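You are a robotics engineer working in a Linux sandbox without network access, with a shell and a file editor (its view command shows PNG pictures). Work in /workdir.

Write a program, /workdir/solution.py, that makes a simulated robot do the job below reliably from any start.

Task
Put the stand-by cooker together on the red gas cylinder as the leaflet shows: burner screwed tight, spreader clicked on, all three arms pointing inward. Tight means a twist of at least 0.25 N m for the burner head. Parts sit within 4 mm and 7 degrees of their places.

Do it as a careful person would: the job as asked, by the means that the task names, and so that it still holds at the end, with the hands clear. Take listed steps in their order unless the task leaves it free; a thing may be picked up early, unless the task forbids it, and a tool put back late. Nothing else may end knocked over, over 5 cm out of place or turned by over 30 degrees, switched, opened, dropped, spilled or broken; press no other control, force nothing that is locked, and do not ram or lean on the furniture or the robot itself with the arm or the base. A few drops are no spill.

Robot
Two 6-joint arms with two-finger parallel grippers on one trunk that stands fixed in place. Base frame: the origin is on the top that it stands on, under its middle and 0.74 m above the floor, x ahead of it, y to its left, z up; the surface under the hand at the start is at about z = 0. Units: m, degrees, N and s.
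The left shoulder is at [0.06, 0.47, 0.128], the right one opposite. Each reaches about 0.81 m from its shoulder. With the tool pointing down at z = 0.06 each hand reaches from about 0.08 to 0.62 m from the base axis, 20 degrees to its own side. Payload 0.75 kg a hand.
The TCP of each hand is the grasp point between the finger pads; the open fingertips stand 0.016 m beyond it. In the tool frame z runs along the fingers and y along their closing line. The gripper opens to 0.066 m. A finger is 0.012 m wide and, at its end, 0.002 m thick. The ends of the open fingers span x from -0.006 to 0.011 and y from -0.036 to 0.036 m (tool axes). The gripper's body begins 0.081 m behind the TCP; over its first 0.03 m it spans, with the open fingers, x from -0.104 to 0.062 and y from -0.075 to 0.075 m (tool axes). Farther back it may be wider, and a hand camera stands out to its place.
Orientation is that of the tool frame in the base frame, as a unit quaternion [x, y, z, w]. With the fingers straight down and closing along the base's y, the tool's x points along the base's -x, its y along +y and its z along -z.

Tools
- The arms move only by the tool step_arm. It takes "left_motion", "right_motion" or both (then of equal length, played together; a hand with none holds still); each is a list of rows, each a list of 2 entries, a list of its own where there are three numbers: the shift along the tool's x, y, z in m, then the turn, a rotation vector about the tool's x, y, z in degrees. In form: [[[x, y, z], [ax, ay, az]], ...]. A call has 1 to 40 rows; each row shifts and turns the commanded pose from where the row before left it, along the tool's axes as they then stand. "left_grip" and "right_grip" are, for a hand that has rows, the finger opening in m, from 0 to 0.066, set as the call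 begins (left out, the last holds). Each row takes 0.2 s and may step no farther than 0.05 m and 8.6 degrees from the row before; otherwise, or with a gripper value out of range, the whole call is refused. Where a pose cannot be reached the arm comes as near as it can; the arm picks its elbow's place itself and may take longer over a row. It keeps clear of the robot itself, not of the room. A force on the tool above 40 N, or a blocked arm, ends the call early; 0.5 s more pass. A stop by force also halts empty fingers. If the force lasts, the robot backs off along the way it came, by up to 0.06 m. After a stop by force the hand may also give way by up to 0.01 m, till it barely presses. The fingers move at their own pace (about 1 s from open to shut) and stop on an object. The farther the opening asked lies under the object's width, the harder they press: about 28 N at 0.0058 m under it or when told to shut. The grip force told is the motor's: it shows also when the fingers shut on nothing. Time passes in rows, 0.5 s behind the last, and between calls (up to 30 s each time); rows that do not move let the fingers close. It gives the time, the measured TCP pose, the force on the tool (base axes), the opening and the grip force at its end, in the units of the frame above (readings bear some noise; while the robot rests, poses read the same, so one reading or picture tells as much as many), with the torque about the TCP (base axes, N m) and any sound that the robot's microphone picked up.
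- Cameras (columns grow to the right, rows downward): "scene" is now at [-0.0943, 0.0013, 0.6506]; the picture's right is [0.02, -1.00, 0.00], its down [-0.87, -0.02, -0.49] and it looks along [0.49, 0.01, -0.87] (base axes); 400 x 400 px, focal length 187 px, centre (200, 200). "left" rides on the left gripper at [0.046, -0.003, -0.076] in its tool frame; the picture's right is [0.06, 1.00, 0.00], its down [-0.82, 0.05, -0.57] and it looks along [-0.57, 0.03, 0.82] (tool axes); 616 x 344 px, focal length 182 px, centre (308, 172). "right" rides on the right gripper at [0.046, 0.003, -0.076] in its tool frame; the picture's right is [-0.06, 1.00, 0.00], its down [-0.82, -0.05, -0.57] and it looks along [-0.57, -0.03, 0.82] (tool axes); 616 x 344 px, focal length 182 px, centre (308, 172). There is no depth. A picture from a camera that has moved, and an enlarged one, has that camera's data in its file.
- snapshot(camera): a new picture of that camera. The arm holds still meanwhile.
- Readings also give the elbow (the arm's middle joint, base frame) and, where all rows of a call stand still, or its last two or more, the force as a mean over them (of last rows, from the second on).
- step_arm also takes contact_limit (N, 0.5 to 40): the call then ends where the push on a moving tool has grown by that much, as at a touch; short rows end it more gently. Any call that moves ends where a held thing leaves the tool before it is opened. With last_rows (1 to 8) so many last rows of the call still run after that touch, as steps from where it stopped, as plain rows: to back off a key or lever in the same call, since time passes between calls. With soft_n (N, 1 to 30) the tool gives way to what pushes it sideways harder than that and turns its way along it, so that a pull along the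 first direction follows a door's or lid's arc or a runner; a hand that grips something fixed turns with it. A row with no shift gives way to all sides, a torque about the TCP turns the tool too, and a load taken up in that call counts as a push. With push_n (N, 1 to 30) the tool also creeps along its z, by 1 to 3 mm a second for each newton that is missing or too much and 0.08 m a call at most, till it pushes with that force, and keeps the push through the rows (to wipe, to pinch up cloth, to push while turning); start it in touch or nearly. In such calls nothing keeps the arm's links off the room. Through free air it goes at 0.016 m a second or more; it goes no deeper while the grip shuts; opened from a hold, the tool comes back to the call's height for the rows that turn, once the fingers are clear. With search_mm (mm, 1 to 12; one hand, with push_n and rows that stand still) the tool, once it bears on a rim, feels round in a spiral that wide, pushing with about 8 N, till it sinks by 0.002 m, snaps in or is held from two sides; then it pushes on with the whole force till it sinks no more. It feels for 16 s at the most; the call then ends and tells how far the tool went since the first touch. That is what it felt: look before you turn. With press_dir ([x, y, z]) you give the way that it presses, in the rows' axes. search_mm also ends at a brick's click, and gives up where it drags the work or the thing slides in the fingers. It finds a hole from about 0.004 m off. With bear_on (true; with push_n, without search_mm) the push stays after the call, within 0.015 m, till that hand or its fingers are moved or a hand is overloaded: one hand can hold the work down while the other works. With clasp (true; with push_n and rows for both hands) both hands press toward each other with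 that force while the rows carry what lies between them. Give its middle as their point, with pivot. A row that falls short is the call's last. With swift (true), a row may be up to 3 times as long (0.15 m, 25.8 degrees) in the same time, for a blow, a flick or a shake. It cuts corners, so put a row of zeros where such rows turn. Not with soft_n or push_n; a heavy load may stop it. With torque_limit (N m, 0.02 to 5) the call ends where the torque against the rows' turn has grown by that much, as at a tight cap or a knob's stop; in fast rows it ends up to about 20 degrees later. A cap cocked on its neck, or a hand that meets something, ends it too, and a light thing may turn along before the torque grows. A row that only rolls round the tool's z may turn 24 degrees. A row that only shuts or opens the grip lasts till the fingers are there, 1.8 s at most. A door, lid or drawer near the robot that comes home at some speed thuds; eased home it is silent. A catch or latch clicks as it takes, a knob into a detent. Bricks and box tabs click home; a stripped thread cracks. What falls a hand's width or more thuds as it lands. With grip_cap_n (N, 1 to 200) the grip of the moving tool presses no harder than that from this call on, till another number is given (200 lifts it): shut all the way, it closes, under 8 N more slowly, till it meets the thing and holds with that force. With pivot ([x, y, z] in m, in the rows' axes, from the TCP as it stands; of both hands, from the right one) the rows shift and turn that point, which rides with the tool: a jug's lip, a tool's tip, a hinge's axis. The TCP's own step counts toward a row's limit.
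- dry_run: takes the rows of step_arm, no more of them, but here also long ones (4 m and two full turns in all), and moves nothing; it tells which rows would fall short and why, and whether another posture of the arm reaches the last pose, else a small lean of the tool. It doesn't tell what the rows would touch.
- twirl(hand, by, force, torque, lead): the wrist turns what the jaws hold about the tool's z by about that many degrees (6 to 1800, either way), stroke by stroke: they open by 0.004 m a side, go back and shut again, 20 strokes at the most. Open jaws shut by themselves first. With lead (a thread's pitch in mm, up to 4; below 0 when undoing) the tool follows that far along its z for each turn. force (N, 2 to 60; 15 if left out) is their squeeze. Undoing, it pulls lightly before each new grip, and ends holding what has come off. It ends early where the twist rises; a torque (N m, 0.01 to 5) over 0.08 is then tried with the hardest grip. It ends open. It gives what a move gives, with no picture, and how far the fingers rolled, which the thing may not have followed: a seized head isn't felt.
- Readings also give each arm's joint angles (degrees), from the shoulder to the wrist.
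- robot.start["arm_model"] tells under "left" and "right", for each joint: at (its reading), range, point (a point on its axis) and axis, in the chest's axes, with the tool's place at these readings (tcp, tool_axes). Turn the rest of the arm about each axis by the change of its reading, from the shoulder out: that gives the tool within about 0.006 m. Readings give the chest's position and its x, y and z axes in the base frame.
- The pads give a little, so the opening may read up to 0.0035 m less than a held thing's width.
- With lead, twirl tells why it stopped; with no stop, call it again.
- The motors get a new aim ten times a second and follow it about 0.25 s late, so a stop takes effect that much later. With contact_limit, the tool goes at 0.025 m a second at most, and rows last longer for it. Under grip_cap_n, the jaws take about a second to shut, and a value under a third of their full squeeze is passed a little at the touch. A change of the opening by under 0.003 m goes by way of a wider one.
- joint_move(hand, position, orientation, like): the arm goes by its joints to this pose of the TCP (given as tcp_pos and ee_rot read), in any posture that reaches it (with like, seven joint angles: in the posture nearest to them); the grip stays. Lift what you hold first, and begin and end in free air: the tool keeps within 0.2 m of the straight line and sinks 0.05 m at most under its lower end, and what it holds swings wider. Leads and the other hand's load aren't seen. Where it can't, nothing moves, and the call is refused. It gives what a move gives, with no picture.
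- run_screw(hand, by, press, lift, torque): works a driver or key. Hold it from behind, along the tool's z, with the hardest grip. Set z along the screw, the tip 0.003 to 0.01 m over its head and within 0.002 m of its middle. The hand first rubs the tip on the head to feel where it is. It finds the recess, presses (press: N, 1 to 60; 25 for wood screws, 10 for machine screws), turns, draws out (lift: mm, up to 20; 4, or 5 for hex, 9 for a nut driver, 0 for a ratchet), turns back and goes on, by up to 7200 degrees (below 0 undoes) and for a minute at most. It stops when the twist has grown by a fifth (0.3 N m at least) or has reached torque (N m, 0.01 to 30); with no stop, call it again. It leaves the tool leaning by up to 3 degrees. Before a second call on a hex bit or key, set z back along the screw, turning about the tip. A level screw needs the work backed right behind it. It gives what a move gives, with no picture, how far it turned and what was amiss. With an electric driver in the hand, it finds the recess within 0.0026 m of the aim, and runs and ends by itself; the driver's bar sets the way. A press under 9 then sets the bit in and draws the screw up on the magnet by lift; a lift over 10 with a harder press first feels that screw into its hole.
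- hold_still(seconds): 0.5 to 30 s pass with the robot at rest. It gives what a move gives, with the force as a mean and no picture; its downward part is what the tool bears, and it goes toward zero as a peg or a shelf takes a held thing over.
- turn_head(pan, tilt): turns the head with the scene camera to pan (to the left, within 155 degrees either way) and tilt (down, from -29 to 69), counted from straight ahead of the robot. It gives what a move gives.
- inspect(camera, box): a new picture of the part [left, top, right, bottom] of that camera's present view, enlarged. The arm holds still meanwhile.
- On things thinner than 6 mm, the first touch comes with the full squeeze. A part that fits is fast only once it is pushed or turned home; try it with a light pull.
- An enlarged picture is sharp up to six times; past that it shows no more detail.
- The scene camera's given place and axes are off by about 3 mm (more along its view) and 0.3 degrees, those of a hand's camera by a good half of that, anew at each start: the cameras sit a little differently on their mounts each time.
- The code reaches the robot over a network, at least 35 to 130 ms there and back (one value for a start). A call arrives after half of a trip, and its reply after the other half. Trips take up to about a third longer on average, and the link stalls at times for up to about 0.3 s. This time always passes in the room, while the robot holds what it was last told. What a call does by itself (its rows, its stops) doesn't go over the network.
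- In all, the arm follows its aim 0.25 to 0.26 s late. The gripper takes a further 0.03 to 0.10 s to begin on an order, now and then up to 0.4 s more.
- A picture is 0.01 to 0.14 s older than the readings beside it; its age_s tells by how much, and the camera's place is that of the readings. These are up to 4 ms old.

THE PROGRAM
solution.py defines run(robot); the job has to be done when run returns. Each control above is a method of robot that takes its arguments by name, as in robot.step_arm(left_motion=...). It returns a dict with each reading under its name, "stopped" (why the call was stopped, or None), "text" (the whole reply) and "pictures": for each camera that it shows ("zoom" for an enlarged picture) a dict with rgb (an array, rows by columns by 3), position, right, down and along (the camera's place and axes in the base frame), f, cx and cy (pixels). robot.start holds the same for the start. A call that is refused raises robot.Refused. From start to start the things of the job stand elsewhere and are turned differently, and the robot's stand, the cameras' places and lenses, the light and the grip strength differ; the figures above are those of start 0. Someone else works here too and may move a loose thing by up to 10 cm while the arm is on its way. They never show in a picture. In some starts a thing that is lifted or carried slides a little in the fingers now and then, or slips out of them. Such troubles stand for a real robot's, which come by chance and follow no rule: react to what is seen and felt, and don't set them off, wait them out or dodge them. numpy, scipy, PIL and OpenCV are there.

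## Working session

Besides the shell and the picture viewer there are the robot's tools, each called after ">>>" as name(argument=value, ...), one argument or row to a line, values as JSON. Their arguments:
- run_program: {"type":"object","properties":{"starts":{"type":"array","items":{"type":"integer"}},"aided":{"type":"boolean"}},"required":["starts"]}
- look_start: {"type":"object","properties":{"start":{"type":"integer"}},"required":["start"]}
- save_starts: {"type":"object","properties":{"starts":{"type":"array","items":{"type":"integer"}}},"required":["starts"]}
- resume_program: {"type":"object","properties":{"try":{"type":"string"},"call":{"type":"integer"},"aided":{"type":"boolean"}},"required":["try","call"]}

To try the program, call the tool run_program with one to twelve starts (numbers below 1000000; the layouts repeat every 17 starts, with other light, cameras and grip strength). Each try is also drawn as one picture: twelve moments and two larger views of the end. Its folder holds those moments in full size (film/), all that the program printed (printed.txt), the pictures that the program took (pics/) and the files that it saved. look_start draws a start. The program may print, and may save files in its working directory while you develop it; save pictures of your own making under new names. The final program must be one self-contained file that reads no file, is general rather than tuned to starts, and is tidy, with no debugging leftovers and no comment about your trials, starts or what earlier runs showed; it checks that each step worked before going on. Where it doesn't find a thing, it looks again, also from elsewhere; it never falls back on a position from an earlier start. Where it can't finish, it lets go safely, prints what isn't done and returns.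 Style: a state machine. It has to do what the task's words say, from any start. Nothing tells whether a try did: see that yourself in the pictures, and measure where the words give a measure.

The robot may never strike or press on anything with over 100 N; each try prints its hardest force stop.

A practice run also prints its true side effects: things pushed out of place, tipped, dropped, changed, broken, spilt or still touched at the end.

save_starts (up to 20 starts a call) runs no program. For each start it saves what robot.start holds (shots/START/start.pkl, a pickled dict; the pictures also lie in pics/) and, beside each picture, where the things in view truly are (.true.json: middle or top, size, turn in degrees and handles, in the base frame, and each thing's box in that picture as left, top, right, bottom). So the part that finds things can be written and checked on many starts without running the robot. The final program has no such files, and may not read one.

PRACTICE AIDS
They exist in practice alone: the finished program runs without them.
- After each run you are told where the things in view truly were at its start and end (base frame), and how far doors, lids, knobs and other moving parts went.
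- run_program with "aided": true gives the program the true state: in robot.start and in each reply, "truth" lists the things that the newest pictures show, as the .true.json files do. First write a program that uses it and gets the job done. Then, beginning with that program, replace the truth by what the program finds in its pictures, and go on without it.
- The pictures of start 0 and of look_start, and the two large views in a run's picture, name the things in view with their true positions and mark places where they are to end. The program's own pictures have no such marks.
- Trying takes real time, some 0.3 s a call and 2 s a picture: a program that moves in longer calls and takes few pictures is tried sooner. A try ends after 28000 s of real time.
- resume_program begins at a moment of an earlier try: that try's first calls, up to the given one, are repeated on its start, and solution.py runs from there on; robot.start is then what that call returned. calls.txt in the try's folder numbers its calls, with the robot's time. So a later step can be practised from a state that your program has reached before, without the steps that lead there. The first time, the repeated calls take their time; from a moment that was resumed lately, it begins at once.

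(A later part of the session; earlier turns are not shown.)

>>> run_program(
  starts=[362,363,364,365,366,367,368,369,370,371,372,373],
)

```text
start 362: the program ran to its end; ended at 892 s after 417 calls; force stops 0; side effects: none; picture: runs/050_start362/film.png
truly, at the start (base frame, m): small gas cylinder middle [0.304, 0.06, 0.089], turned -89.0 degrees; wind shield middle [0.108, 0.168, 0.017], turned 161.0 degrees; pot support arm middle [0.307, -0.088, 0.073], turned -90.0 degrees; pot support arm middle [0.362, -0.088, 0.073], turned -90.0 degrees; pot support arm middle [0.417, -0.088, 0.073], turned -90.0 degrees; burner head middle [0.485, 0.215, 0.04], turned 89.0 degrees; flame spreader middle [0.456, 0.318, 0.006], turned -88.0 degrees; arm holder middle [0.362, -0.092, 0.026], turned -90.0 degrees; fresh quail egg middle [0.3, -0.255, 0.023], turned 139.0 degrees; fresh quail egg middle [0.25, -0.255, 0.023], turned 127.0 degrees; burner board middle [0.452, 0.246, 0.011], turned -92.0 degrees; fresh quail egg middle [0.3, -0.305, 0.023], turned -177.0 degrees; fresh quail egg middle [0.25, -0.305, 0.023], turned 49.0 degrees; pulp egg holder middle [0.275, -0.305, 0.007], turned -90.0 degrees; fresh quail egg middle [0.3, -0.355, 0.023], turned -147.0 degrees; fresh quail egg middle [0.25, -0.355, 0.023], turned 5.0 degrees
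truly, at the end (base frame, m): small gas cylinder middle [0.301, 0.06, 0.089], turned -91.0 degrees; wind shield middle [0.302, 0.059, 0.175], turned -120.0 degrees; pot support arm middle [0.276, 0.107, 0.185], turned 119.0 degrees; pot support arm middle [0.356, 0.058, 0.185], turned -1.0 degrees; pot support arm middle [0.273, 0.013, 0.185], turned -121.0 degrees; burner head middle [0.301, 0.06, 0.192], turned 67.0 degrees; flame spreader middle [0.301, 0.06, 0.223], turned -89.0 degrees; fresh quail egg middle [0.25, -0.355, 0.023], turned 5.0 degrees; fresh quail egg middle [0.3, -0.355, 0.023], turned -147.0 degrees; fresh quail egg middle [0.25, -0.305, 0.023], turned 49.0 degrees; egg rack base middle [0.34, -0.51, 0.016], turned -90.0 degrees; fresh quail egg middle [0.3, -0.305, 0.023], turned -177.0 degrees; pulp egg holder middle [0.275, -0.305, 0.007], turned -90.0 degrees; fresh quail egg middle [0.25, -0.255, 0.023], turned 127.0 degrees; fresh quail egg middle [0.3, -0.255, 0.023], turned 139.0 degrees; napkin middle [0.421, 0.456, 0.017], its own corners [[0.494, 0.546, 0.005], [0.331, 0.554, 0.005], [0.328, 0.359, 0.005], [0.52, 0.359, 0.031]], 43% lying open
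pick: the burner head is not where it was
lift: the left hand is held up
lift: the pot support arm slid in the fingers
The cooker is put together.

start 363: the program ran to its end; ended at 879 s after 400 calls; force stops 0; side effects: none; picture: runs/050_start363/film.png
truly, at the start (base frame, m): small gas cylinder middle [0.292, -0.039, 0.089], turned -86.0 degrees; wind shield middle [0.154, 0.159, 0.017], turned 157.0 degrees; pot support arm middle [0.307, -0.205, 0.073], turned -93.0 degrees; pot support arm middle [0.362, -0.208, 0.073], turned -93.0 degrees; pot support arm middle [0.417, -0.21, 0.073], turned -93.0 degrees; burner head middle [0.444, -0.009, 0.032], turned 33.0 degrees; flame spreader middle [0.361, 0.142, 0.014], turned -13.0 degrees; burner board middle [0.369, 0.157, 0.011], turned -91.0 degrees; arm holder middle [0.362, -0.212, 0.026], turned -93.0 degrees; fresh quail egg middle [0.25, -0.355, 0.023], turned 139.0 degrees; fresh quail egg middle [0.2, -0.355, 0.023], turned 127.0 degrees; fresh quail egg middle [0.25, -0.405, 0.023], turned -177.0 degrees; fresh quail egg middle [0.2, -0.405, 0.023], turned 49.0 degrees; upper egg tier middle [0.395, -0.395, 0.01], turned -90.0 degrees; pulp egg holder middle [0.225, -0.405, 0.007], turned -90.0 degrees; stand-by cooker leaflet middle [0.609, -0.02, 0.133], turned -90.0 degrees
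truly, at the end (base frame, m): small gas cylinder middle [0.292, -0.04, 0.089], turned -87.0 degrees; wind shield middle [0.292, -0.04, 0.175], turned -82.0 degrees; pot support arm middle [0.347, -0.036, 0.185], turned 3.0 degrees; pot support arm middle [0.262, 0.005, 0.185], turned 123.0 degrees; pot support arm middle [0.268, -0.088, 0.185], turned -117.0 degrees; burner head middle [0.292, -0.04, 0.192], turned 61.0 degrees; flame spreader middle [0.292, -0.04, 0.223], turned 70.0 degrees; fresh quail egg middle [0.2, -0.455, 0.023], turned 5.0 degrees; fresh quail egg middle [0.25, -0.455, 0.023], turned -147.0 degrees; fresh quail egg middle [0.2, -0.405, 0.023], turned 49.0 degrees; fresh quail egg middle [0.25, -0.405, 0.023], turned -177.0 degrees; fresh quail egg middle [0.2, -0.355, 0.023], turned 127.0 degrees; fresh quail egg middle [0.25, -0.355, 0.023], turned 139.0 degrees; pulp egg holder middle [0.225, -0.405, 0.007], turned -90.0 degrees; egg rack base middle [0.29, -0.61, 0.016], turned -90.0 degrees; washing tray middle [0.373, 0.455, 0.02], turned -90.0 degrees
pick: the burner head is not where it was
The cooker is put together.

start 364: the program ran to its end; ended at 967 s after 454 calls; force stops 0; side effects: none; picture: runs/050_start364/film.png
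truly, at the start (base frame, m): small gas cylinder middle [0.266, 0.075, 0.089], turned -81.0 degrees; wind shield middle [0.229, 0.256, 0.017], turned -91.0 degrees; pot support arm middle [0.23, -0.12, 0.073], turned -74.0 degrees; pot support arm middle [0.283, -0.105, 0.073], turned -74.0 degrees; pot support arm middle [0.336, -0.091, 0.073], turned -74.0 degrees; burner head middle [0.437, 0.112, 0.032], turned 77.0 degrees; flame spreader middle [0.343, 0.281, 0.014], turned 171.0 degrees; arm holder middle [0.284, -0.11, 0.026], turned -74.0 degrees; fresh quail egg middle [0.25, -0.255, 0.023], turned 139.0 degrees; burner board middle [0.403, 0.288, 0.011], turned -95.0 degrees; fresh quail egg middle [0.2, -0.255, 0.023], turned 127.0 degrees; fresh quail egg middle [0.25, -0.305, 0.023], turned -177.0 degrees; upper egg tier middle [0.395, -0.295, 0.01], turned -90.0 degrees; fresh quail egg middle [0.2, -0.305, 0.023], turned 49.0 degrees; pulp egg holder middle [0.225, -0.305, 0.007], turned -90.0 degrees; fresh quail egg middle [0.25, -0.355, 0.023], turned -147.0 degrees
truly, at the end (base frame, m): small gas cylinder middle [0.266, 0.075, 0.089], turned -81.0 degrees; wind shield middle [0.266, 0.074, 0.175], turned -84.0 degrees; pot support arm middle [0.32, 0.084, 0.185], turned 9.0 degrees; pot support arm middle [0.247, 0.024, 0.185], turned -111.0 degrees; pot support arm middle [0.232, 0.117, 0.185], turned 129.0 degrees; burner head middle [0.266, 0.075, 0.192], turned 53.0 degrees; flame spreader middle [0.266, 0.075, 0.223], turned 109.0 degrees; fresh quail egg middle [0.2, -0.355, 0.023], turned 5.0 degrees; fresh quail egg middle [0.25, -0.355, 0.023], turned -147.0 degrees; egg rack base middle [0.29, -0.51, 0.016], turned -90.0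 degrees; fresh quail egg middle [0.2, -0.305, 0.023], turned 49.0 degrees; fresh quail egg middle [0.25, -0.305, 0.023], turned -177.0 degrees; napkin middle [0.371, 0.456, 0.017], its own corners [[0.444, 0.546, 0.005], [0.281, 0.554, 0.005], [0.278, 0.359, 0.005], [0.47, 0.359, 0.031]], 43% lying open; pulp egg holder middle [0.225, -0.305, 0.007], turned -90.0 degrees; fresh quail egg middle [0.2, -0.255, 0.023], turned 127.0 degrees; fresh quail egg middle [0.25, -0.255, 0.023], turned 139.0 degrees
pick: the wind shield lies otherwise than planned for
pick: the burner head is not where it was
The cooker is put together.

start 365: the program ran to its end; ended at 850 s after 439 calls; force stops 0; side effects: none; picture: runs/050_start365/film.png
truly, at the start (base frame, m): small gas cylinder middle [0.299, -0.016, 0.089], turned -81.0 degrees; wind shield middle [0.199, 0.175, 0.017], turned -67.0 degrees; pot support arm middle [0.291, -0.186, 0.073], turned -106.0 degrees; pot support arm middle [0.343, -0.201, 0.073], turned -106.0 degrees; pot support arm middle [0.396, -0.217, 0.073], turned -106.0 degrees; burner head middle [0.48, 0.029, 0.032], turned 50.0 degrees; flame spreader middle [0.435, 0.16, 0.014], turned -23.0 degrees; arm holder middle [0.342, -0.205, 0.026], turned -106.0 degrees; burner board middle [0.441, 0.155, 0.011], turned -87.0 degrees; fresh quail egg middle [0.3, -0.355, 0.023], turned 139.0 degrees; fresh quail egg middle [0.25, -0.355, 0.023], turned 127.0 degrees; fresh quail egg middle [0.3, -0.405, 0.023], turned -177.0 degrees; fresh quail egg middle [0.25, -0.405, 0.023], turned 49.0 degrees; pulp egg holder middle [0.275, -0.405, 0.007], turned -90.0 degrees; fresh quail egg middle [0.3, -0.455, 0.023],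 turned -147.0 degrees; fresh quail egg middle [0.25, -0.455, 0.023], turned 5.0 degrees
truly, at the end (base frame, m): small gas cylinder middle [0.298, -0.015, 0.089], turned -85.0 degrees; wind shield middle [0.298, -0.014, 0.175], turned -148.0 degrees; pot support arm middle [0.352, -0.01, 0.185], turned 5.0 degrees; pot support arm middle [0.275, -0.065, 0.185], turned -115.0 degrees; pot support arm middle [0.266, 0.029, 0.185], turned 125.0 degrees; burner head middle [0.298, -0.015, 0.192], turned -8.0 degrees; flame spreader middle [0.298, -0.015, 0.223], turned -90.0 degrees; fresh quail egg middle [0.25, -0.455, 0.023], turned 5.0 degrees; fresh quail egg middle [0.25, -0.405, 0.023], turned 49.0 degrees; fresh quail egg middle [0.3, -0.455, 0.023], turned -147.0 degrees; fresh quail egg middle [0.3, -0.405, 0.023], turned -177.0 degrees; fresh quail egg middle [0.25, -0.355, 0.023], turned 127.0 degrees; fresh quail egg middle [0.3, -0.355, 0.023], turned 139.0 degrees; pulp egg holder middle [0.275, -0.405, 0.007], turned -90.0 degrees; egg rack base middle [0.34, -0.61, 0.016], turned -90.0 degrees; washing tray middle [0.423, 0.455, 0.02], turned -90.0 degrees
The cooker is put together.

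start 366: the program ran to its end; ended at 890 s after 450 calls; force stops 0; side effects: none; picture: runs/050_start366/film.png
truly, at the start (base frame, m): small gas cylinder middle [0.304, 0.026, 0.089], turned -98.0 degrees; wind shield middle [0.185, 0.26, 0.017], turned 3.0 degrees; pot support arm middle [0.343, -0.166, 0.073], turned -99.0 degrees; pot support arm middle [0.398, -0.175, 0.073], turned -99.0 degrees; pot support arm middle [0.452, -0.183, 0.073], turned -99.0 degrees; burner head middle [0.542, 0.218, 0.032], turned -15.0 degrees; flame spreader middle [0.355, 0.2, 0.014], turned 137.0 degrees; arm holder middle [0.397, -0.179, 0.026], turned -99.0 degrees; fresh quail egg middle [0.3, -0.305, 0.023], turned 139.0 degrees; fresh quail egg middle [0.25, -0.305, 0.023], turned 127.0 degrees; fresh quail egg middle [0.3, -0.355, 0.023], turned -177.0 degrees; burner board middle [0.404, 0.226, 0.011], turned -97.0 degrees; fresh quail egg middle [0.25, -0.355, 0.023], turned 49.0 degrees; pulp egg holder middle [0.275, -0.355, 0.007], turned -90.0 degrees; upper egg tier middle [0.445, -0.345, 0.01], turned -90.0 degrees; fresh quail egg middle [0.3, -0.405, 0.023], turned -147.0 degrees
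truly, at the end (base frame, m): small gas cylinder middle [0.303, 0.026, 0.089], turned -100.0 degrees; wind shield middle [0.302, 0.026, 0.175], turned -105.0 degrees; pot support arm middle [0.284, 0.077, 0.185], turned 110.0 degrees; pot support arm middle [0.356, 0.017, 0.185], turned -10.0 degrees; pot support arm middle [0.268, -0.015, 0.185], turned -130.0 degrees; burner head middle [0.303, 0.026, 0.192], turned -113.0 degrees; flame spreader middle [0.303, 0.026, 0.223], turned -134.0 degrees; fresh quail egg middle [0.25, -0.405, 0.023], turned 5.0 degrees; fresh quail egg middle [0.3, -0.405, 0.023], turned -147.0 degrees; fresh quail egg middle [0.25, -0.355, 0.023], turned 49.0 degrees; fresh quail egg middle [0.3, -0.355, 0.023], turned -177.0 degrees; fresh quail egg middle [0.25, -0.305, 0.023], turned 127.0 degrees; pulp egg holder middle [0.275, -0.355, 0.007], turned -90.0 degrees; fresh quail egg middle [0.3, -0.305, 0.023], turned 139.0 degrees; egg rack base middle [0.34, -0.56, 0.016], turned -90.0 degrees; napkin middle [0.421, 0.406, 0.017], its own corners [[0.494, 0.496, 0.005], [0.331, 0.504, 0.005], [0.328, 0.309, 0.005], [0.52, 0.309, 0.031]], 43% lying open
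lift: the holder came up with the arm
The cooker is put together.

start 367: the program ran to its end; ended at 779 s after 372 calls; force stops 0; side effects: none; picture: runs/050_start367/film.png
truly, at the start (base frame, m): small gas cylinder middle [0.315, 0.174, 0.089], turned -98.0 degrees; wind shield middle [0.223, 0.402, 0.017], turned -100.0 degrees; pot support arm middle [0.287, -0.024, 0.073], turned -81.0 degrees; pot support arm middle [0.341, -0.015, 0.073], turned -81.0 degrees; pot support arm middle [0.395, -0.006, 0.073], turned -81.0 degrees; burner head middle [0.475, 0.12, 0.032], turned -13.0 degrees; flame spreader middle [0.473, 0.206, 0.006], turned 104.0 degrees; arm holder middle [0.342, -0.019, 0.026], turned -81.0 degrees; fresh quail egg middle [0.3, -0.155, 0.023], turned 139.0 degrees; fresh quail egg middle [0.25, -0.155, 0.023], turned 127.0 degrees; fresh quail egg middle [0.3, -0.205, 0.023], turned -177.0 degrees; fresh quail egg middle [0.25, -0.205, 0.023], turned 49.0 degrees; burner board middle [0.43, 0.352, 0.011], turned -90.0 degrees; pulp egg holder middle [0.275, -0.205, 0.007], turned -90.0 degrees; fresh quail egg middle [0.3, -0.255, 0.023], turned -147.0 degrees; fresh quail egg middle [0.25, -0.255, 0.023], turned 5.0 degrees
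truly, at the end (base frame, m): small gas cylinder middle [0.315, 0.173, 0.089], turned -97.0 degrees; wind shield middle [0.316, 0.173, 0.175], turned 168.0 degrees; pot support arm middle [0.369, 0.166, 0.185], turned -7.0 degrees; pot support arm middle [0.293, 0.223, 0.185], turned 113.0 degrees; pot support arm middle [0.282, 0.13, 0.185], turned -127.0 degrees; burner head middle [0.315, 0.173, 0.192], turned 8.0 degrees; flame spreader middle [0.315, 0.173, 0.223], turned -63.0 degrees; egg rack base middle [0.34, -0.41, 0.016], turned -90.0 degrees; fresh quail egg middle [0.25, -0.255, 0.023], turned 5.0 degrees; fresh quail egg middle [0.3, -0.255, 0.023], turned -147.0 degrees; napkin middle [0.421, 0.556, 0.017], its own corners [[0.494, 0.646, 0.005], [0.331, 0.654, 0.005], [0.328, 0.459, 0.005], [0.52, 0.459, 0.031]], 43% lying open; fresh quail egg middle [0.25, -0.205, 0.023], turned 49.0 degrees; fresh quail egg middle [0.3, -0.205, 0.023], turned -177.0 degrees; burner board middle [0.43, 0.352, 0.011], turned -90.0 degrees; pulp egg holder middle [0.275, -0.205, 0.007], turned -90.0 degrees; fresh quail egg middle [0.25, -0.155, 0.023], turned 127.0 degrees
The cooker is put together.

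start 368: the program ran to its end; ended at 1001 s after 416 calls; force stops 0; side effects: none; picture: runs/050_start368/film.png
truly, at the start (base frame, m): small gas cylinder middle [0.299, 0.106, 0.089], turned -89.0 degrees; wind shield middle [0.187, 0.292, 0.017], turned -147.0 degrees; pot support arm middle [0.255, -0.118, 0.073], turned -92.0 degrees; pot support arm middle [0.31, -0.12, 0.073], turned -92.0 degrees; pot support arm middle [0.365, -0.121, 0.073], turned -92.0 degrees; burner head middle [0.451, -0.051, 0.032], turned 121.0 degrees; flame spreader middle [0.448, 0.128, 0.006], turned -14.0 degrees; arm holder middle [0.31, -0.124, 0.026], turned -92.0 degrees; fresh quail egg middle [0.3, -0.255, 0.023], turned 139.0 degrees; fresh quail egg middle [0.25, -0.255, 0.023], turned 127.0 degrees; burner board middle [0.43, 0.252, 0.011], turned -90.0 degrees; fresh quail egg middle [0.25, -0.305, 0.023], turned 49.0 degrees; fresh quail egg middle [0.3, -0.305, 0.023], turned -177.0 degrees; pulp egg holder middle [0.275, -0.305, 0.007], turned -90.0 degrees; fresh quail egg middle [0.25, -0.355, 0.023], turned 5.0 degrees; fresh quail egg middle [0.3, -0.355, 0.023], turned -147.0 degrees
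truly, at the end (base frame, m): small gas cylinder middle [0.261, 0.15, 0.089], turned -88.0 degrees; wind shield middle [0.261, 0.151, 0.175], turned 156.0 degrees; pot support arm middle [0.265, -0.122, 0.073], turned -93.0 degrees; pot support arm middle [0.32, -0.125, 0.073], turned -93.0 degrees; pot support arm middle [0.374, -0.127, 0.073], turned -93.0 degrees; burner head middle [0.261, 0.15, 0.192], turned 61.0 degrees; flame spreader middle [0.261, 0.15, 0.223], turned -31.0 degrees; fresh quail egg middle [0.25, -0.355, 0.023], turned 5.0 degrees; fresh quail egg middle [0.3, -0.355, 0.023], turned -147.0 degrees; fresh quail egg middle [0.25, -0.305, 0.023], turned 49.0 degrees; egg rack base middle [0.34, -0.51, 0.016], turned -90.0 degrees; fresh quail egg middle [0.3, -0.305, 0.023], turned -177.0 degrees; pulp egg holder middle [0.275, -0.305, 0.007], turned -90.0 degrees; fresh quail egg middle [0.25, -0.255, 0.023], turned 127.0 degrees; fresh quail egg middle [0.3, -0.255, 0.023], turned 139.0 degrees; napkin middle [0.421, 0.456, 0.017], its own corners [[0.494, 0.546, 0.005], [0.332, 0.553, 0.005], [0.328, 0.358, 0.005], [0.52, 0.359, 0.031]], 43% lying open
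calibrate: the left hand could not be calibrated
pick: the burner head is not where it was
release: the left hand is held up
pick: the arm holder is not where it was
pick: the arm holder is not where it was
pick: the arm holder is not where it was
pick: the arm holder is not where it was
pick: the arm holder is not where it was
pick: the arm holder is not where it was
pick: the arm holder is not where it was
pick: the arm holder is not where it was
pick: the arm holder is not where it was
pick: the arm holder is not where it was
pick: the arm holder is not where it was
Not done: arm 1 in its socket, arm 2 in its socket, arm 3 in its socket, last look at the cooker

start 369: the program ran to its end; ended at 992 s after 486 calls; force stops 0; side effects: none; picture: runs/050_start369/film.png
truly, at the start (base frame, m): small gas cylinder middle [0.248, 0.035, 0.089], turned -103.0 degrees; wind shield middle [0.142, 0.235, 0.017], turned 13.0 degrees; pot support arm middle [0.207, -0.154, 0.073], turned -80.0 degrees; pot support arm middle [0.261, -0.145, 0.073], turned -80.0 degrees; pot support arm middle [0.315, -0.136, 0.073], turned -80.0 degrees; burner head middle [0.413, -0.122, 0.032], turned 138.0 degrees; flame spreader middle [0.381, 0.254, 0.012], turned 96.0 degrees; arm holder middle [0.262, -0.149, 0.026], turned -80.0 degrees; burner board middle [0.348, 0.21, 0.011], turned -98.0 degrees; fresh quail egg middle [0.25, -0.305, 0.023], turned 139.0 degrees; fresh quail egg middle [0.2, -0.305, 0.023], turned 127.0 degrees; stand-by cooker leaflet middle [0.586, 0.062, 0.133], turned -90.0 degrees; fresh quail egg middle [0.25, -0.355, 0.023], turned -177.0 degrees; upper egg tier middle [0.395, -0.345, 0.01], turned -90.0 degrees;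 fresh quail egg middle [0.2, -0.355, 0.023], turned 49.0 degrees; napkin middle [0.371, 0.406, 0.017], its own corners [[0.444, 0.496, 0.005], [0.282, 0.503, 0.005], [0.278, 0.308, 0.005], [0.47, 0.309, 0.031]], 43% lying open
truly, at the end (base frame, m): small gas cylinder middle [0.248, 0.035, 0.089], turned -104.0 degrees; wind shield middle [0.249, 0.034, 0.175], turned 75.0 degrees; pot support arm middle [0.301, 0.022, 0.185], turned -14.0 degrees; pot support arm middle [0.211, -0.005, 0.185], turned -134.0 degrees; pot support arm middle [0.233, 0.087, 0.185], turned 106.0 degrees; burner head middle [0.248, 0.035, 0.192], turned 73.0 degrees; flame spreader middle [0.248, 0.035, 0.223], turned -87.0 degrees; fresh quail egg middle [0.2, -0.405, 0.023], turned 5.0 degrees; fresh quail egg middle [0.25, -0.405, 0.023], turned -147.0 degrees; fresh quail egg middle [0.2, -0.355, 0.023], turned 49.0 degrees; fresh quail egg middle [0.25, -0.355, 0.023], turned -177.0 degrees; fresh quail egg middle [0.2, -0.305, 0.023], turned 127.0 degrees; pulp egg holder middle [0.225, -0.355, 0.007], turned -90.0 degrees; fresh quail egg middle [0.25, -0.305, 0.023], turned 139.0 degrees; egg rack base middle [0.29, -0.56, 0.016], turned -90.0 degrees; napkin middle [0.371, 0.406, 0.017], its own corners [[0.444, 0.496, 0.005], [0.282, 0.503, 0.005], [0.278, 0.308, 0.005], [0.47, 0.309, 0.031]], 43% lying open
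pick: the burner head is not where it was
The cooker is put together.

start 370: the program ran to its end; ended at 1024 s after 545 calls; force stops 0; side effects: none; picture: runs/050_start370/film.png
truly, at the start (base frame, m): small gas cylinder middle [0.342, 0.11, 0.089], turned -90.0 degrees; wind shield middle [0.127, 0.121, 0.017], turned -46.0 degrees; pot support arm middle [0.302, -0.09, 0.073], turned -83.0 degrees; pot support arm middle [0.357, -0.083, 0.073], turned -83.0 degrees; pot support arm middle [0.411, -0.076, 0.073], turned -83.0 degrees; burner head middle [0.482, 0.224, 0.032], turned -95.0 degrees; flame spreader middle [0.346, 0.309, 0.014], turned 13.0 degrees; arm holder middle [0.357, -0.087, 0.026], turned -83.0 degrees; fresh quail egg middle [0.3, -0.205, 0.023], turned 139.0 degrees; fresh quail egg middle [0.25, -0.205, 0.023], turned 127.0 degrees; fresh quail egg middle [0.3, -0.255, 0.023], turned -177.0 degrees; fresh quail egg middle [0.25, -0.255, 0.023], turned 49.0 degrees; burner board middle [0.408, 0.323, 0.011], turned -109.0 degrees; pulp egg holder middle [0.275, -0.255, 0.007], turned -90.0 degrees; fresh quail egg middle [0.3, -0.305, 0.023], turned -147.0 degrees; fresh quail egg middle [0.25, -0.305, 0.023], turned 5.0 degrees
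truly, at the end (base frame, m): small gas cylinder middle [0.34, 0.11, 0.089], turned -91.0 degrees; wind shield middle [0.34, 0.109, 0.175], turned 169.0 degrees; pot support arm middle [0.314, 0.157, 0.185], turned 119.0 degrees; pot support arm middle [0.395, 0.109, 0.185], turned -1.0 degrees; pot support arm middle [0.313, 0.063, 0.185], turned -121.0 degrees; burner head middle [0.34, 0.11, 0.192], turned 153.0 degrees; flame spreader middle [0.34, 0.11, 0.223], turned -38.0 degrees; fresh quail egg middle [0.25, -0.305, 0.023], turned 5.0 degrees; egg rack base middle [0.34, -0.46, 0.016], turned -90.0 degrees; fresh quail egg middle [0.3, -0.305, 0.023], turned -147.0 degrees; fresh quail egg middle [0.25, -0.255, 0.023], turned 49.0 degrees; fresh quail egg middle [0.3, -0.255, 0.023], turned -177.0 degrees; napkin middle [0.421, 0.506, 0.017], its own corners [[0.494, 0.596, 0.005], [0.331, 0.604, 0.005], [0.328, 0.409, 0.005], [0.52, 0.409, 0.031]], 43% lying open; pulp egg holder middle [0.275, -0.255, 0.007], turned -90.0 degrees; fresh quail egg middle [0.25, -0.205, 0.023], turned 127.0 degrees; fresh quail egg middle [0.3, -0.205, 0.023], turned 139.0 degrees
pick: the wind shield lies otherwise than planned for
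lift: the holder came up with the arm
The cooker is put together.

start 371: the program ran to its end; ended at 793 s after 385 calls; force stops 0; side effects: none; picture: runs/050_start371/film.png
truly, at the start (base frame, m): small gas cylinder middle [0.313, 0.033, 0.089], turned -78.0 degrees; wind shield middle [0.092, 0.25, 0.017], turned 168.0 degrees; pot support arm middle [0.255, -0.168, 0.073], turned -94.0 degrees; pot support arm middle [0.31, -0.173, 0.073], turned -94.0 degrees; pot support arm middle [0.365, -0.177, 0.073], turned -94.0 degrees; burner head middle [0.147, 0.062, 0.032], turned -46.0 degrees; flame spreader middle [0.364, 0.256, 0.014], turned 102.0 degrees; arm holder middle [0.31, -0.177, 0.026], turned -94.0 degrees; burner board middle [0.381, 0.219, 0.011], turned -82.0 degrees; fresh quail egg middle [0.25, -0.305, 0.023], turned 139.0 degrees; fresh quail egg middle [0.2, -0.305, 0.023], turned 127.0 degrees; fresh quail egg middle [0.25, -0.355, 0.023], turned -177.0 degrees; upper egg tier middle [0.395, -0.345, 0.01], turned -90.0 degrees; stand-by cooker leaflet middle [0.593, -0.029, 0.133], turned -89.0 degrees; fresh quail egg middle [0.2, -0.355, 0.023], turned 49.0 degrees; pulp egg holder middle [0.225, -0.355, 0.007], turned -90.0 degrees
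truly, at the end (base frame, m): small gas cylinder middle [0.313, 0.034, 0.089], turned -82.0 degrees; wind shield middle [0.314, 0.033, 0.175], turned 79.0 degrees; pot support arm middle [0.367, 0.042, 0.185], turned 8.0 degrees; pot support arm middle [0.28, 0.077, 0.185], turned 127.0 degrees; pot support arm middle [0.293, -0.016, 0.185], turned -112.0 degrees; burner head middle [0.313, 0.034, 0.192], turned -138.0 degrees; flame spreader middle [0.313, 0.034, 0.223], turned 173.0 degrees; fresh quail egg middle [0.2, -0.405, 0.023], turned 5.0 degrees; fresh quail egg middle [0.25, -0.405, 0.023], turned -147.0 degrees; fresh quail egg middle [0.2, -0.355, 0.023], turned 49.0 degrees; fresh quail egg middle [0.25, -0.355, 0.023], turned -177.0 degrees; fresh quail egg middle [0.2, -0.305, 0.023], turned 127.0 degrees; pulp egg holder middle [0.225, -0.355, 0.007], turned -90.0 degrees; egg rack base middle [0.29, -0.56, 0.016], turned -90.0 degrees; fresh quail egg middle [0.25, -0.305, 0.023], turned 139.0 degrees; napkin middle [0.371, 0.406, 0.017], its own corners [[0.444, 0.496, 0.005], [0.281, 0.504, 0.005], [0.278, 0.309, 0.005], [0.47, 0.309, 0.031]], 43% lying open
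lift: the pot support arm slid in the fingers
The cooker is put together.

start 372: the program ran to its end; ended at 950 s after 498 calls; force stops 0; side effects: none; picture: runs/050_start372/film.png
truly, at the start (base frame, m): small gas cylinder middle [0.227, 0.068, 0.089], turned -91.0 degrees; wind shield middle [0.102, 0.261, 0.017], turned -86.0 degrees; pot support arm middle [0.122, -0.119, 0.073], turned -89.0 degrees; pot support arm middle [0.177, -0.118, 0.073], turned -89.0 degrees; pot support arm middle [0.232, -0.117, 0.073], turned -89.0 degrees; burner head middle [0.375, 0.171, 0.032], turned 52.0 degrees; flame spreader middle [0.277, 0.246, 0.014], turned 105.0 degrees; arm holder middle [0.177, -0.122, 0.026], turned -89.0 degrees; fresh quail egg middle [0.2, -0.255, 0.023], turned 139.0 degrees; fresh quail egg middle [0.15, -0.255, 0.023], turned 127.0 degrees; burner board middle [0.344, 0.231, 0.011], turned -87.0 degrees; stand-by cooker leaflet middle [0.537, 0.095, 0.133], turned -90.0 degrees; fresh quail egg middle [0.2, -0.305, 0.023], turned -177.0 degrees; upper egg tier middle [0.345, -0.295, 0.01], turned -90.0 degrees; fresh quail egg middle [0.15, -0.305, 0.023], turned 49.0 degrees; pulp egg holder middle [0.175, -0.305, 0.007], turned -90.0 degrees
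truly, at the end (base frame, m): small gas cylinder middle [0.227, 0.068, 0.089], turned -90.0 degrees; wind shield middle [0.226, 0.069, 0.175], turned 90.0 degrees; pot support arm middle [0.2, 0.115, 0.185], turned 120.0 degrees; pot support arm middle [0.281, 0.068, 0.185], turned 0.0 degrees; pot support arm middle [0.199, 0.022, 0.185], turned -120.0 degrees; burner head middle [0.227, 0.068, 0.192], turned 29.0 degrees; flame spreader middle [0.227, 0.068, 0.223], turned -177.0 degrees; fresh quail egg middle [0.2, -0.355, 0.023], turned -147.0 degrees; egg rack base middle [0.24, -0.51, 0.016], turned -90.0 degrees; fresh quail egg middle [0.15, -0.355, 0.023], turned 5.0 degrees; napkin middle [0.321, 0.456, 0.017], its own corners [[0.394, 0.546, 0.005], [0.231, 0.554, 0.005], [0.228, 0.359, 0.005], [0.42, 0.359, 0.031]], 43% lying open; fresh quail egg middle [0.2, -0.305, 0.023], turned -177.0 degrees; fresh quail egg middle [0.15, -0.305, 0.023], turned 49.0 degrees; washing tray middle [0.323, 0.555, 0.02], turned -90.0 degrees; pulp egg holder middle [0.175, -0.305, 0.007], turned -90.0 degrees; fresh quail egg middle [0.2, -0.255, 0.023], turned 139.0 degrees
lift: the pot support arm slid in the fingers
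The cooker is put together.

start 373: the program ran to its end; ended at 846 s after 395 calls; force stops 0; side effects: none; picture: runs/050_start373/film.png
truly, at the start (base frame, m): small gas cylinder middle [0.271, 0.018, 0.089], turned -90.0 degrees; wind shield middle [0.148, 0.206, 0.017], turned 168.0 degrees; pot support arm middle [0.288, -0.179, 0.073], turned -98.0 degrees; pot support arm middle [0.343, -0.187, 0.073], turned -98.0 degrees; pot support arm middle [0.397, -0.195, 0.073], turned -98.0 degrees; burner head middle [0.478, -0.029, 0.032], turned 42.0 degrees; flame spreader middle [0.423, 0.207, 0.014], turned -121.0 degrees; arm holder middle [0.342, -0.191, 0.026], turned -98.0 degrees; fresh quail egg middle [0.3, -0.305, 0.023], turned 139.0 degrees; fresh quail egg middle [0.25, -0.305, 0.023], turned 127.0 degrees; fresh quail egg middle [0.3, -0.355, 0.023], turned -177.0 degrees; burner board middle [0.436, 0.191, 0.011], turned -103.0 degrees; fresh quail egg middle [0.25, -0.355, 0.023], turned 49.0 degrees; pulp egg holder middle [0.275, -0.355, 0.007], turned -90.0 degrees; upper egg tier middle [0.445, -0.345, 0.01], turned -90.0 degrees; fresh quail egg middle [0.3, -0.405, 0.023], turned -147.0 degrees
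truly, at the end (base frame, m): small gas cylinder middle [0.271, 0.018, 0.089], turned -90.0 degrees; wind shield middle [0.272, 0.018, 0.175], turned -78.0 degrees; pot support arm middle [0.326, 0.018, 0.185], turned 0.0 degrees; pot support arm middle [0.244, 0.066, 0.185], turned 120.0 degrees; pot support arm middle [0.244, -0.029, 0.185], turned -120.0 degrees; burner head middle [0.271, 0.018, 0.192], turned -126.0 degrees; flame spreader middle [0.271, 0.018, 0.223], turned -113.0 degrees; fresh quail egg middle [0.25, -0.405, 0.023], turned 5.0 degrees; fresh quail egg middle [0.3, -0.405, 0.023], turned -147.0 degrees; fresh quail egg middle [0.25, -0.355, 0.023], turned 49.0 degrees; fresh quail egg middle [0.3, -0.355, 0.023], turned -177.0 degrees; fresh quail egg middle [0.25, -0.305, 0.023], turned 127.0 degrees; pulp egg holder middle [0.275, -0.355, 0.007], turned -90.0 degrees; egg rack base middle [0.34, -0.56, 0.016], turned -90.0 degrees; fresh quail egg middle [0.3, -0.305, 0.023], turned 139.0 degrees; napkin middle [0.421, 0.406, 0.017], its own corners [[0.494, 0.496, 0.005], [0.332, 0.503, 0.005], [0.328, 0.308, 0.005], [0.52, 0.309, 0.031]], 43% lying open
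pick: the burner head is not where it was
The cooker is put together.
```

```bash
cd /workdir; ls runs | tail -15; cat runs/050_start368/printed.txt; wc -l runs/050_start368/calls.txt; ls runs/050_start368/pics | wc -l; cmp solution.py dev/old/clean_after049.py && echo same
```

```text
047_start401
048_start351
049_start402
050_start362
050_start363
050_start364
050_start365
050_start366
050_start367
050_start368
050_start369
050_start370
050_start371
050_start372
050_start373
calibrate: the left hand could not be calibrated
pick: the burner head is not where it was
release: the left hand is held up
pick: the arm holder is not where it was
pick: the arm holder is not where it was
pick: the arm holder is not where it was
pick: the arm holder is not where it was
pick: the arm holder is not where it was
pick: the arm holder is not where it was
pick: the arm holder is not where it was
pick: the arm holder is not where it was
pick: the arm holder is not where it was
pick: the arm holder is not where it was
pick: the arm holder is not where it was
Not done: arm 1 in its socket, arm 2 in its socket, arm 3 in its socket, last look at the cooker
416 runs/050_start368/calls.txt
402
same
```

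View /workdir/runs/050_start368/film.png

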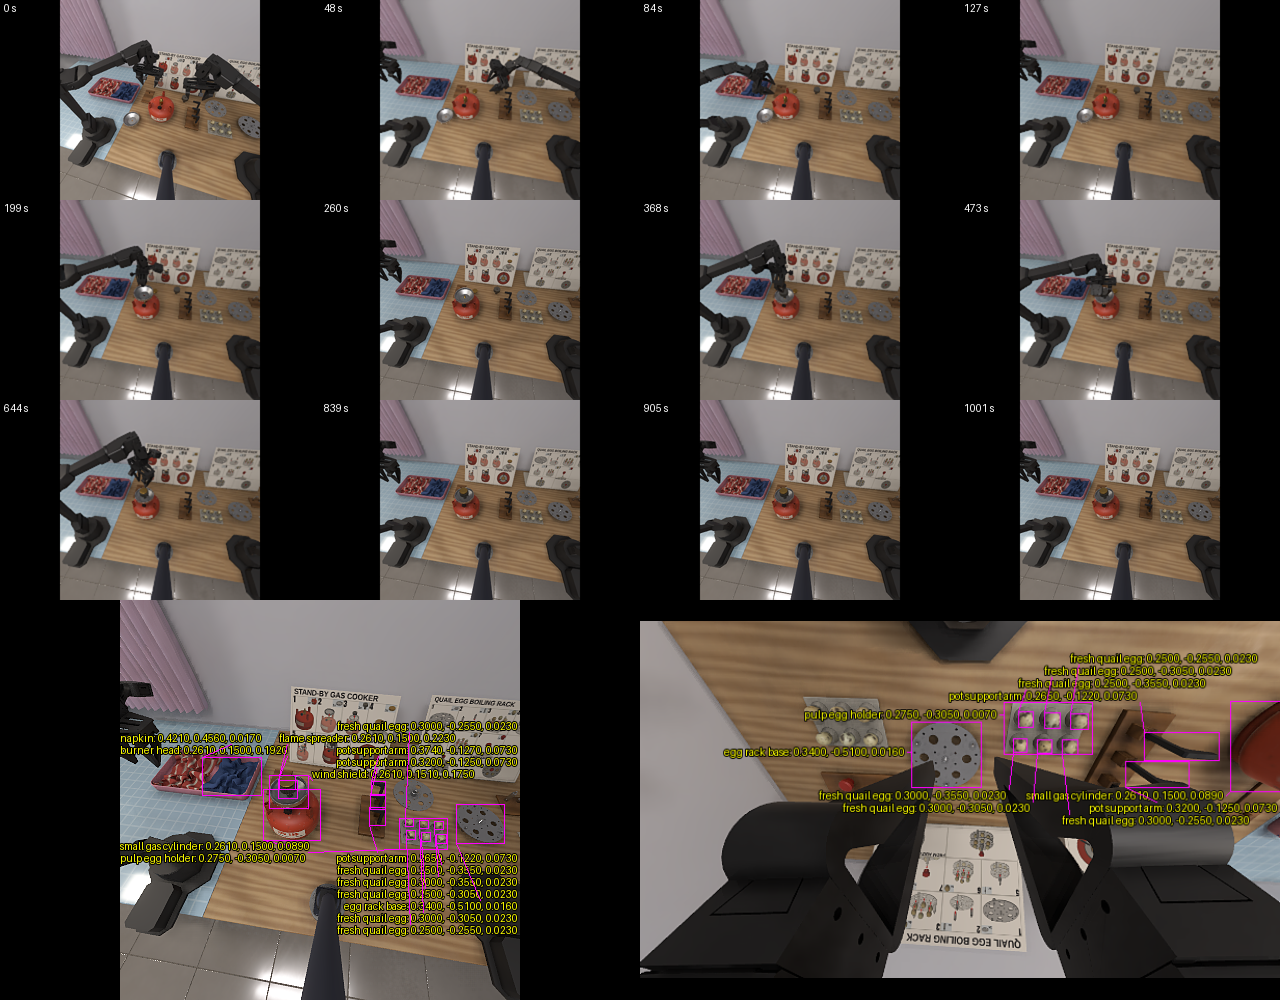

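```bash
cd /workdir; cut -c1-170 runs/050_start368/calls.txt | sed -n '1,60p;270,416p'
```

```text
1 0.9 s joint_move
2 4.9 s step_arm
3 5.8 s joint_move
4 9.2 s step_arm
5 10.4 s turn_head
6 10.6 s snapshot
7 10.7 s inspect
8 10.9 s inspect
9 11.7 s inspect
10 15.7 s inspect
11 17.6 s inspect
12 24.9 s inspect
13 28.8 s inspect
14 37.4 s inspect
15 47.7 s step_arm
16 47.8 s snapshot
17 50.3 s step_arm
18 50.4 s snapshot
19 52.5 s step_arm
20 52.6 s snapshot
21 55.3 s step_arm
22 55.4 s snapshot
23 70.9 s step_arm
24 78.4 s step_arm
25 78.5 s snapshot
26 84.0 s step_arm
27 84.1 s snapshot
28 87.2 s step_arm
29 87.3 s snapshot
30 91.4 s step_arm
31 91.5 s snapshot
32 102.9 s step_arm
33 105.8 s step_arm
34 109.6 s step_arm
35 110.7 s turn_head
36 110.9 s snapshot
37 111.0 s inspect
38 111.1 s inspect
39 111.3 s inspect
40 111.8 s inspect
41 116.4 s inspect
42 117.8 s inspect
43 118.6 s inspect
44 121.9 s inspect
45 123.0 s inspect
46 126.7 s inspect
47 135.3 s step_arm
48 135.5 s snapshot
49 140.9 s step_arm
50 141.1 s snapshot
51 143.9 s step_arm
52 144.1 s snapshot
53 147.3 s step_arm
54 147.5 s snapshot
55 164.0 s step_arm
56 164.1 s inspect
57 166.8 s step_arm
58 169.4 s step_arm
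59 169.6 s inspect
60 171.9 s step_arm
270 622.4 s step_arm
271 622.6 s inspect
272 628.3 s step_arm
273 630.9 s step_arm
274 632.4 s step_arm
275 635.4 s step_arm
276 637.9 s step_arm
277 639.5 s step_arm
278 639.7 s inspect
279 643.9 s inspect
280 647.3 s joint_move
281 650.8 s step_arm
282 655.6 s step_arm
283 655.8 s inspect
284 658.5 s step_arm
285 661.4 s step_arm
286 665.6 s step_arm
287 666.8 s turn_head
288 666.9 s snapshot
289 667.0 s inspect
290 667.2 s inspect
291 667.3 s inspect
292 668.0 s inspect
293 671.0 s inspect
294 679.5 s inspect
295 689.4 s step_arm
296 689.5 s inspect
297 692.1 s step_arm
298 694.9 s step_arm
299 699.2 s step_arm
300 700.3 s turn_head
301 700.5 s snapshot
302 700.6 s inspect
303 700.7 s inspect
304 700.9 s inspect
305 701.5 s inspect
306 704.8 s inspect
307 714.7 s inspect
308 725.2 s step_arm
309 725.3 s inspect
310 728.1 s step_arm
311 730.9 s step_arm
312 735.2 s step_arm
313 736.3 s turn_head
314 736.5 s snapshot
315 736.6 s inspect
316 736.7 s inspect
317 736.9 s inspect
318 737.6 s inspect
319 740.9 s inspect
320 750.4 s inspect
321 760.3 s step_arm
322 760.4 s inspect
323 763.1 s step_arm
324 766.0 s step_arm
325 770.2 s step_arm
326 771.4 s turn_head
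327 771.5 s snapshot
328 771.6 s inspect
329 771.8 s inspect
330 771.9 s inspect
331 772.5 s inspect
332 775.7 s inspect
333 784.8 s inspect
334 794.8 s step_arm
335 794.9 s inspect
336 797.3 s step_arm
337 800.2 s step_arm
338 804.5 s step_arm
339 805.6 s turn_head
340 805.7 s snapshot
341 805.9 s inspect
342 806.0 s inspect
343 806.1 s inspect
344 806.8 s inspect
345 809.6 s inspect
346 818.1 s inspect
347 828.2 s step_arm
348 828.3 s inspect
349 830.5 s step_arm
350 833.4 s step_arm
351 837.6 s step_arm
352 838.8 s turn_head
353 838.9 s snapshot
354 839.0 s inspect
355 839.2 s inspect
356 839.3 s inspect
357 839.9 s inspect
358 842.7 s inspect
359 851.1 s inspect
360 861.0 s step_arm
361 861.1 s inspect
362 863.5 s step_arm
363 866.4 s step_arm
364 870.7 s step_arm
365 871.8 s turn_head
366 871.9 s snapshot
367 872.0 s inspect
368 872.2 s inspect
369 872.3 s inspect
370 872.9 s inspect
371 875.9 s inspect
372 883.9 s inspect
373 893.8 s step_arm
374 893.9 s inspect
375 896.5 s step_arm
376 899.4 s step_arm
377 903.7 s step_arm
378 904.8 s turn_head
379 904.9 s snapshot
380 905.1 s inspect
381 905.2 s inspect
382 905.4 s inspect
383 905.9 s inspect
384 908.9 s inspect
385 916.8 s inspect
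386 926.1 s step_arm
387 926.3 s inspect
388 929.0 s step_arm
389 931.8 s step_arm
390 936.1 s step_arm
391 937.2 s turn_head
392 937.4 s snapshot
393 937.5 s inspect
394 937.6 s inspect
395 938.0 s inspect
396 938.5 s inspect
397 941.4 s inspect
398 949.1 s inspect
399 958.9 s step_arm
400 959.1 s inspect
401 961.4 s step_arm
402 964.3 s step_arm
403 968.6 s step_arm
404 969.7 s turn_head
405 969.8 s snapshot
406 970.0 s inspect
407 970.1 s inspect
408 970.2 s inspect
409 970.8 s inspect
410 973.7 s inspect
411 981.8 s inspect
412 991.7 s step_arm
413 991.9 s inspect
414 994.3 s step_arm
415 997.2 s step_arm
416 1001.2 s step_arm
```

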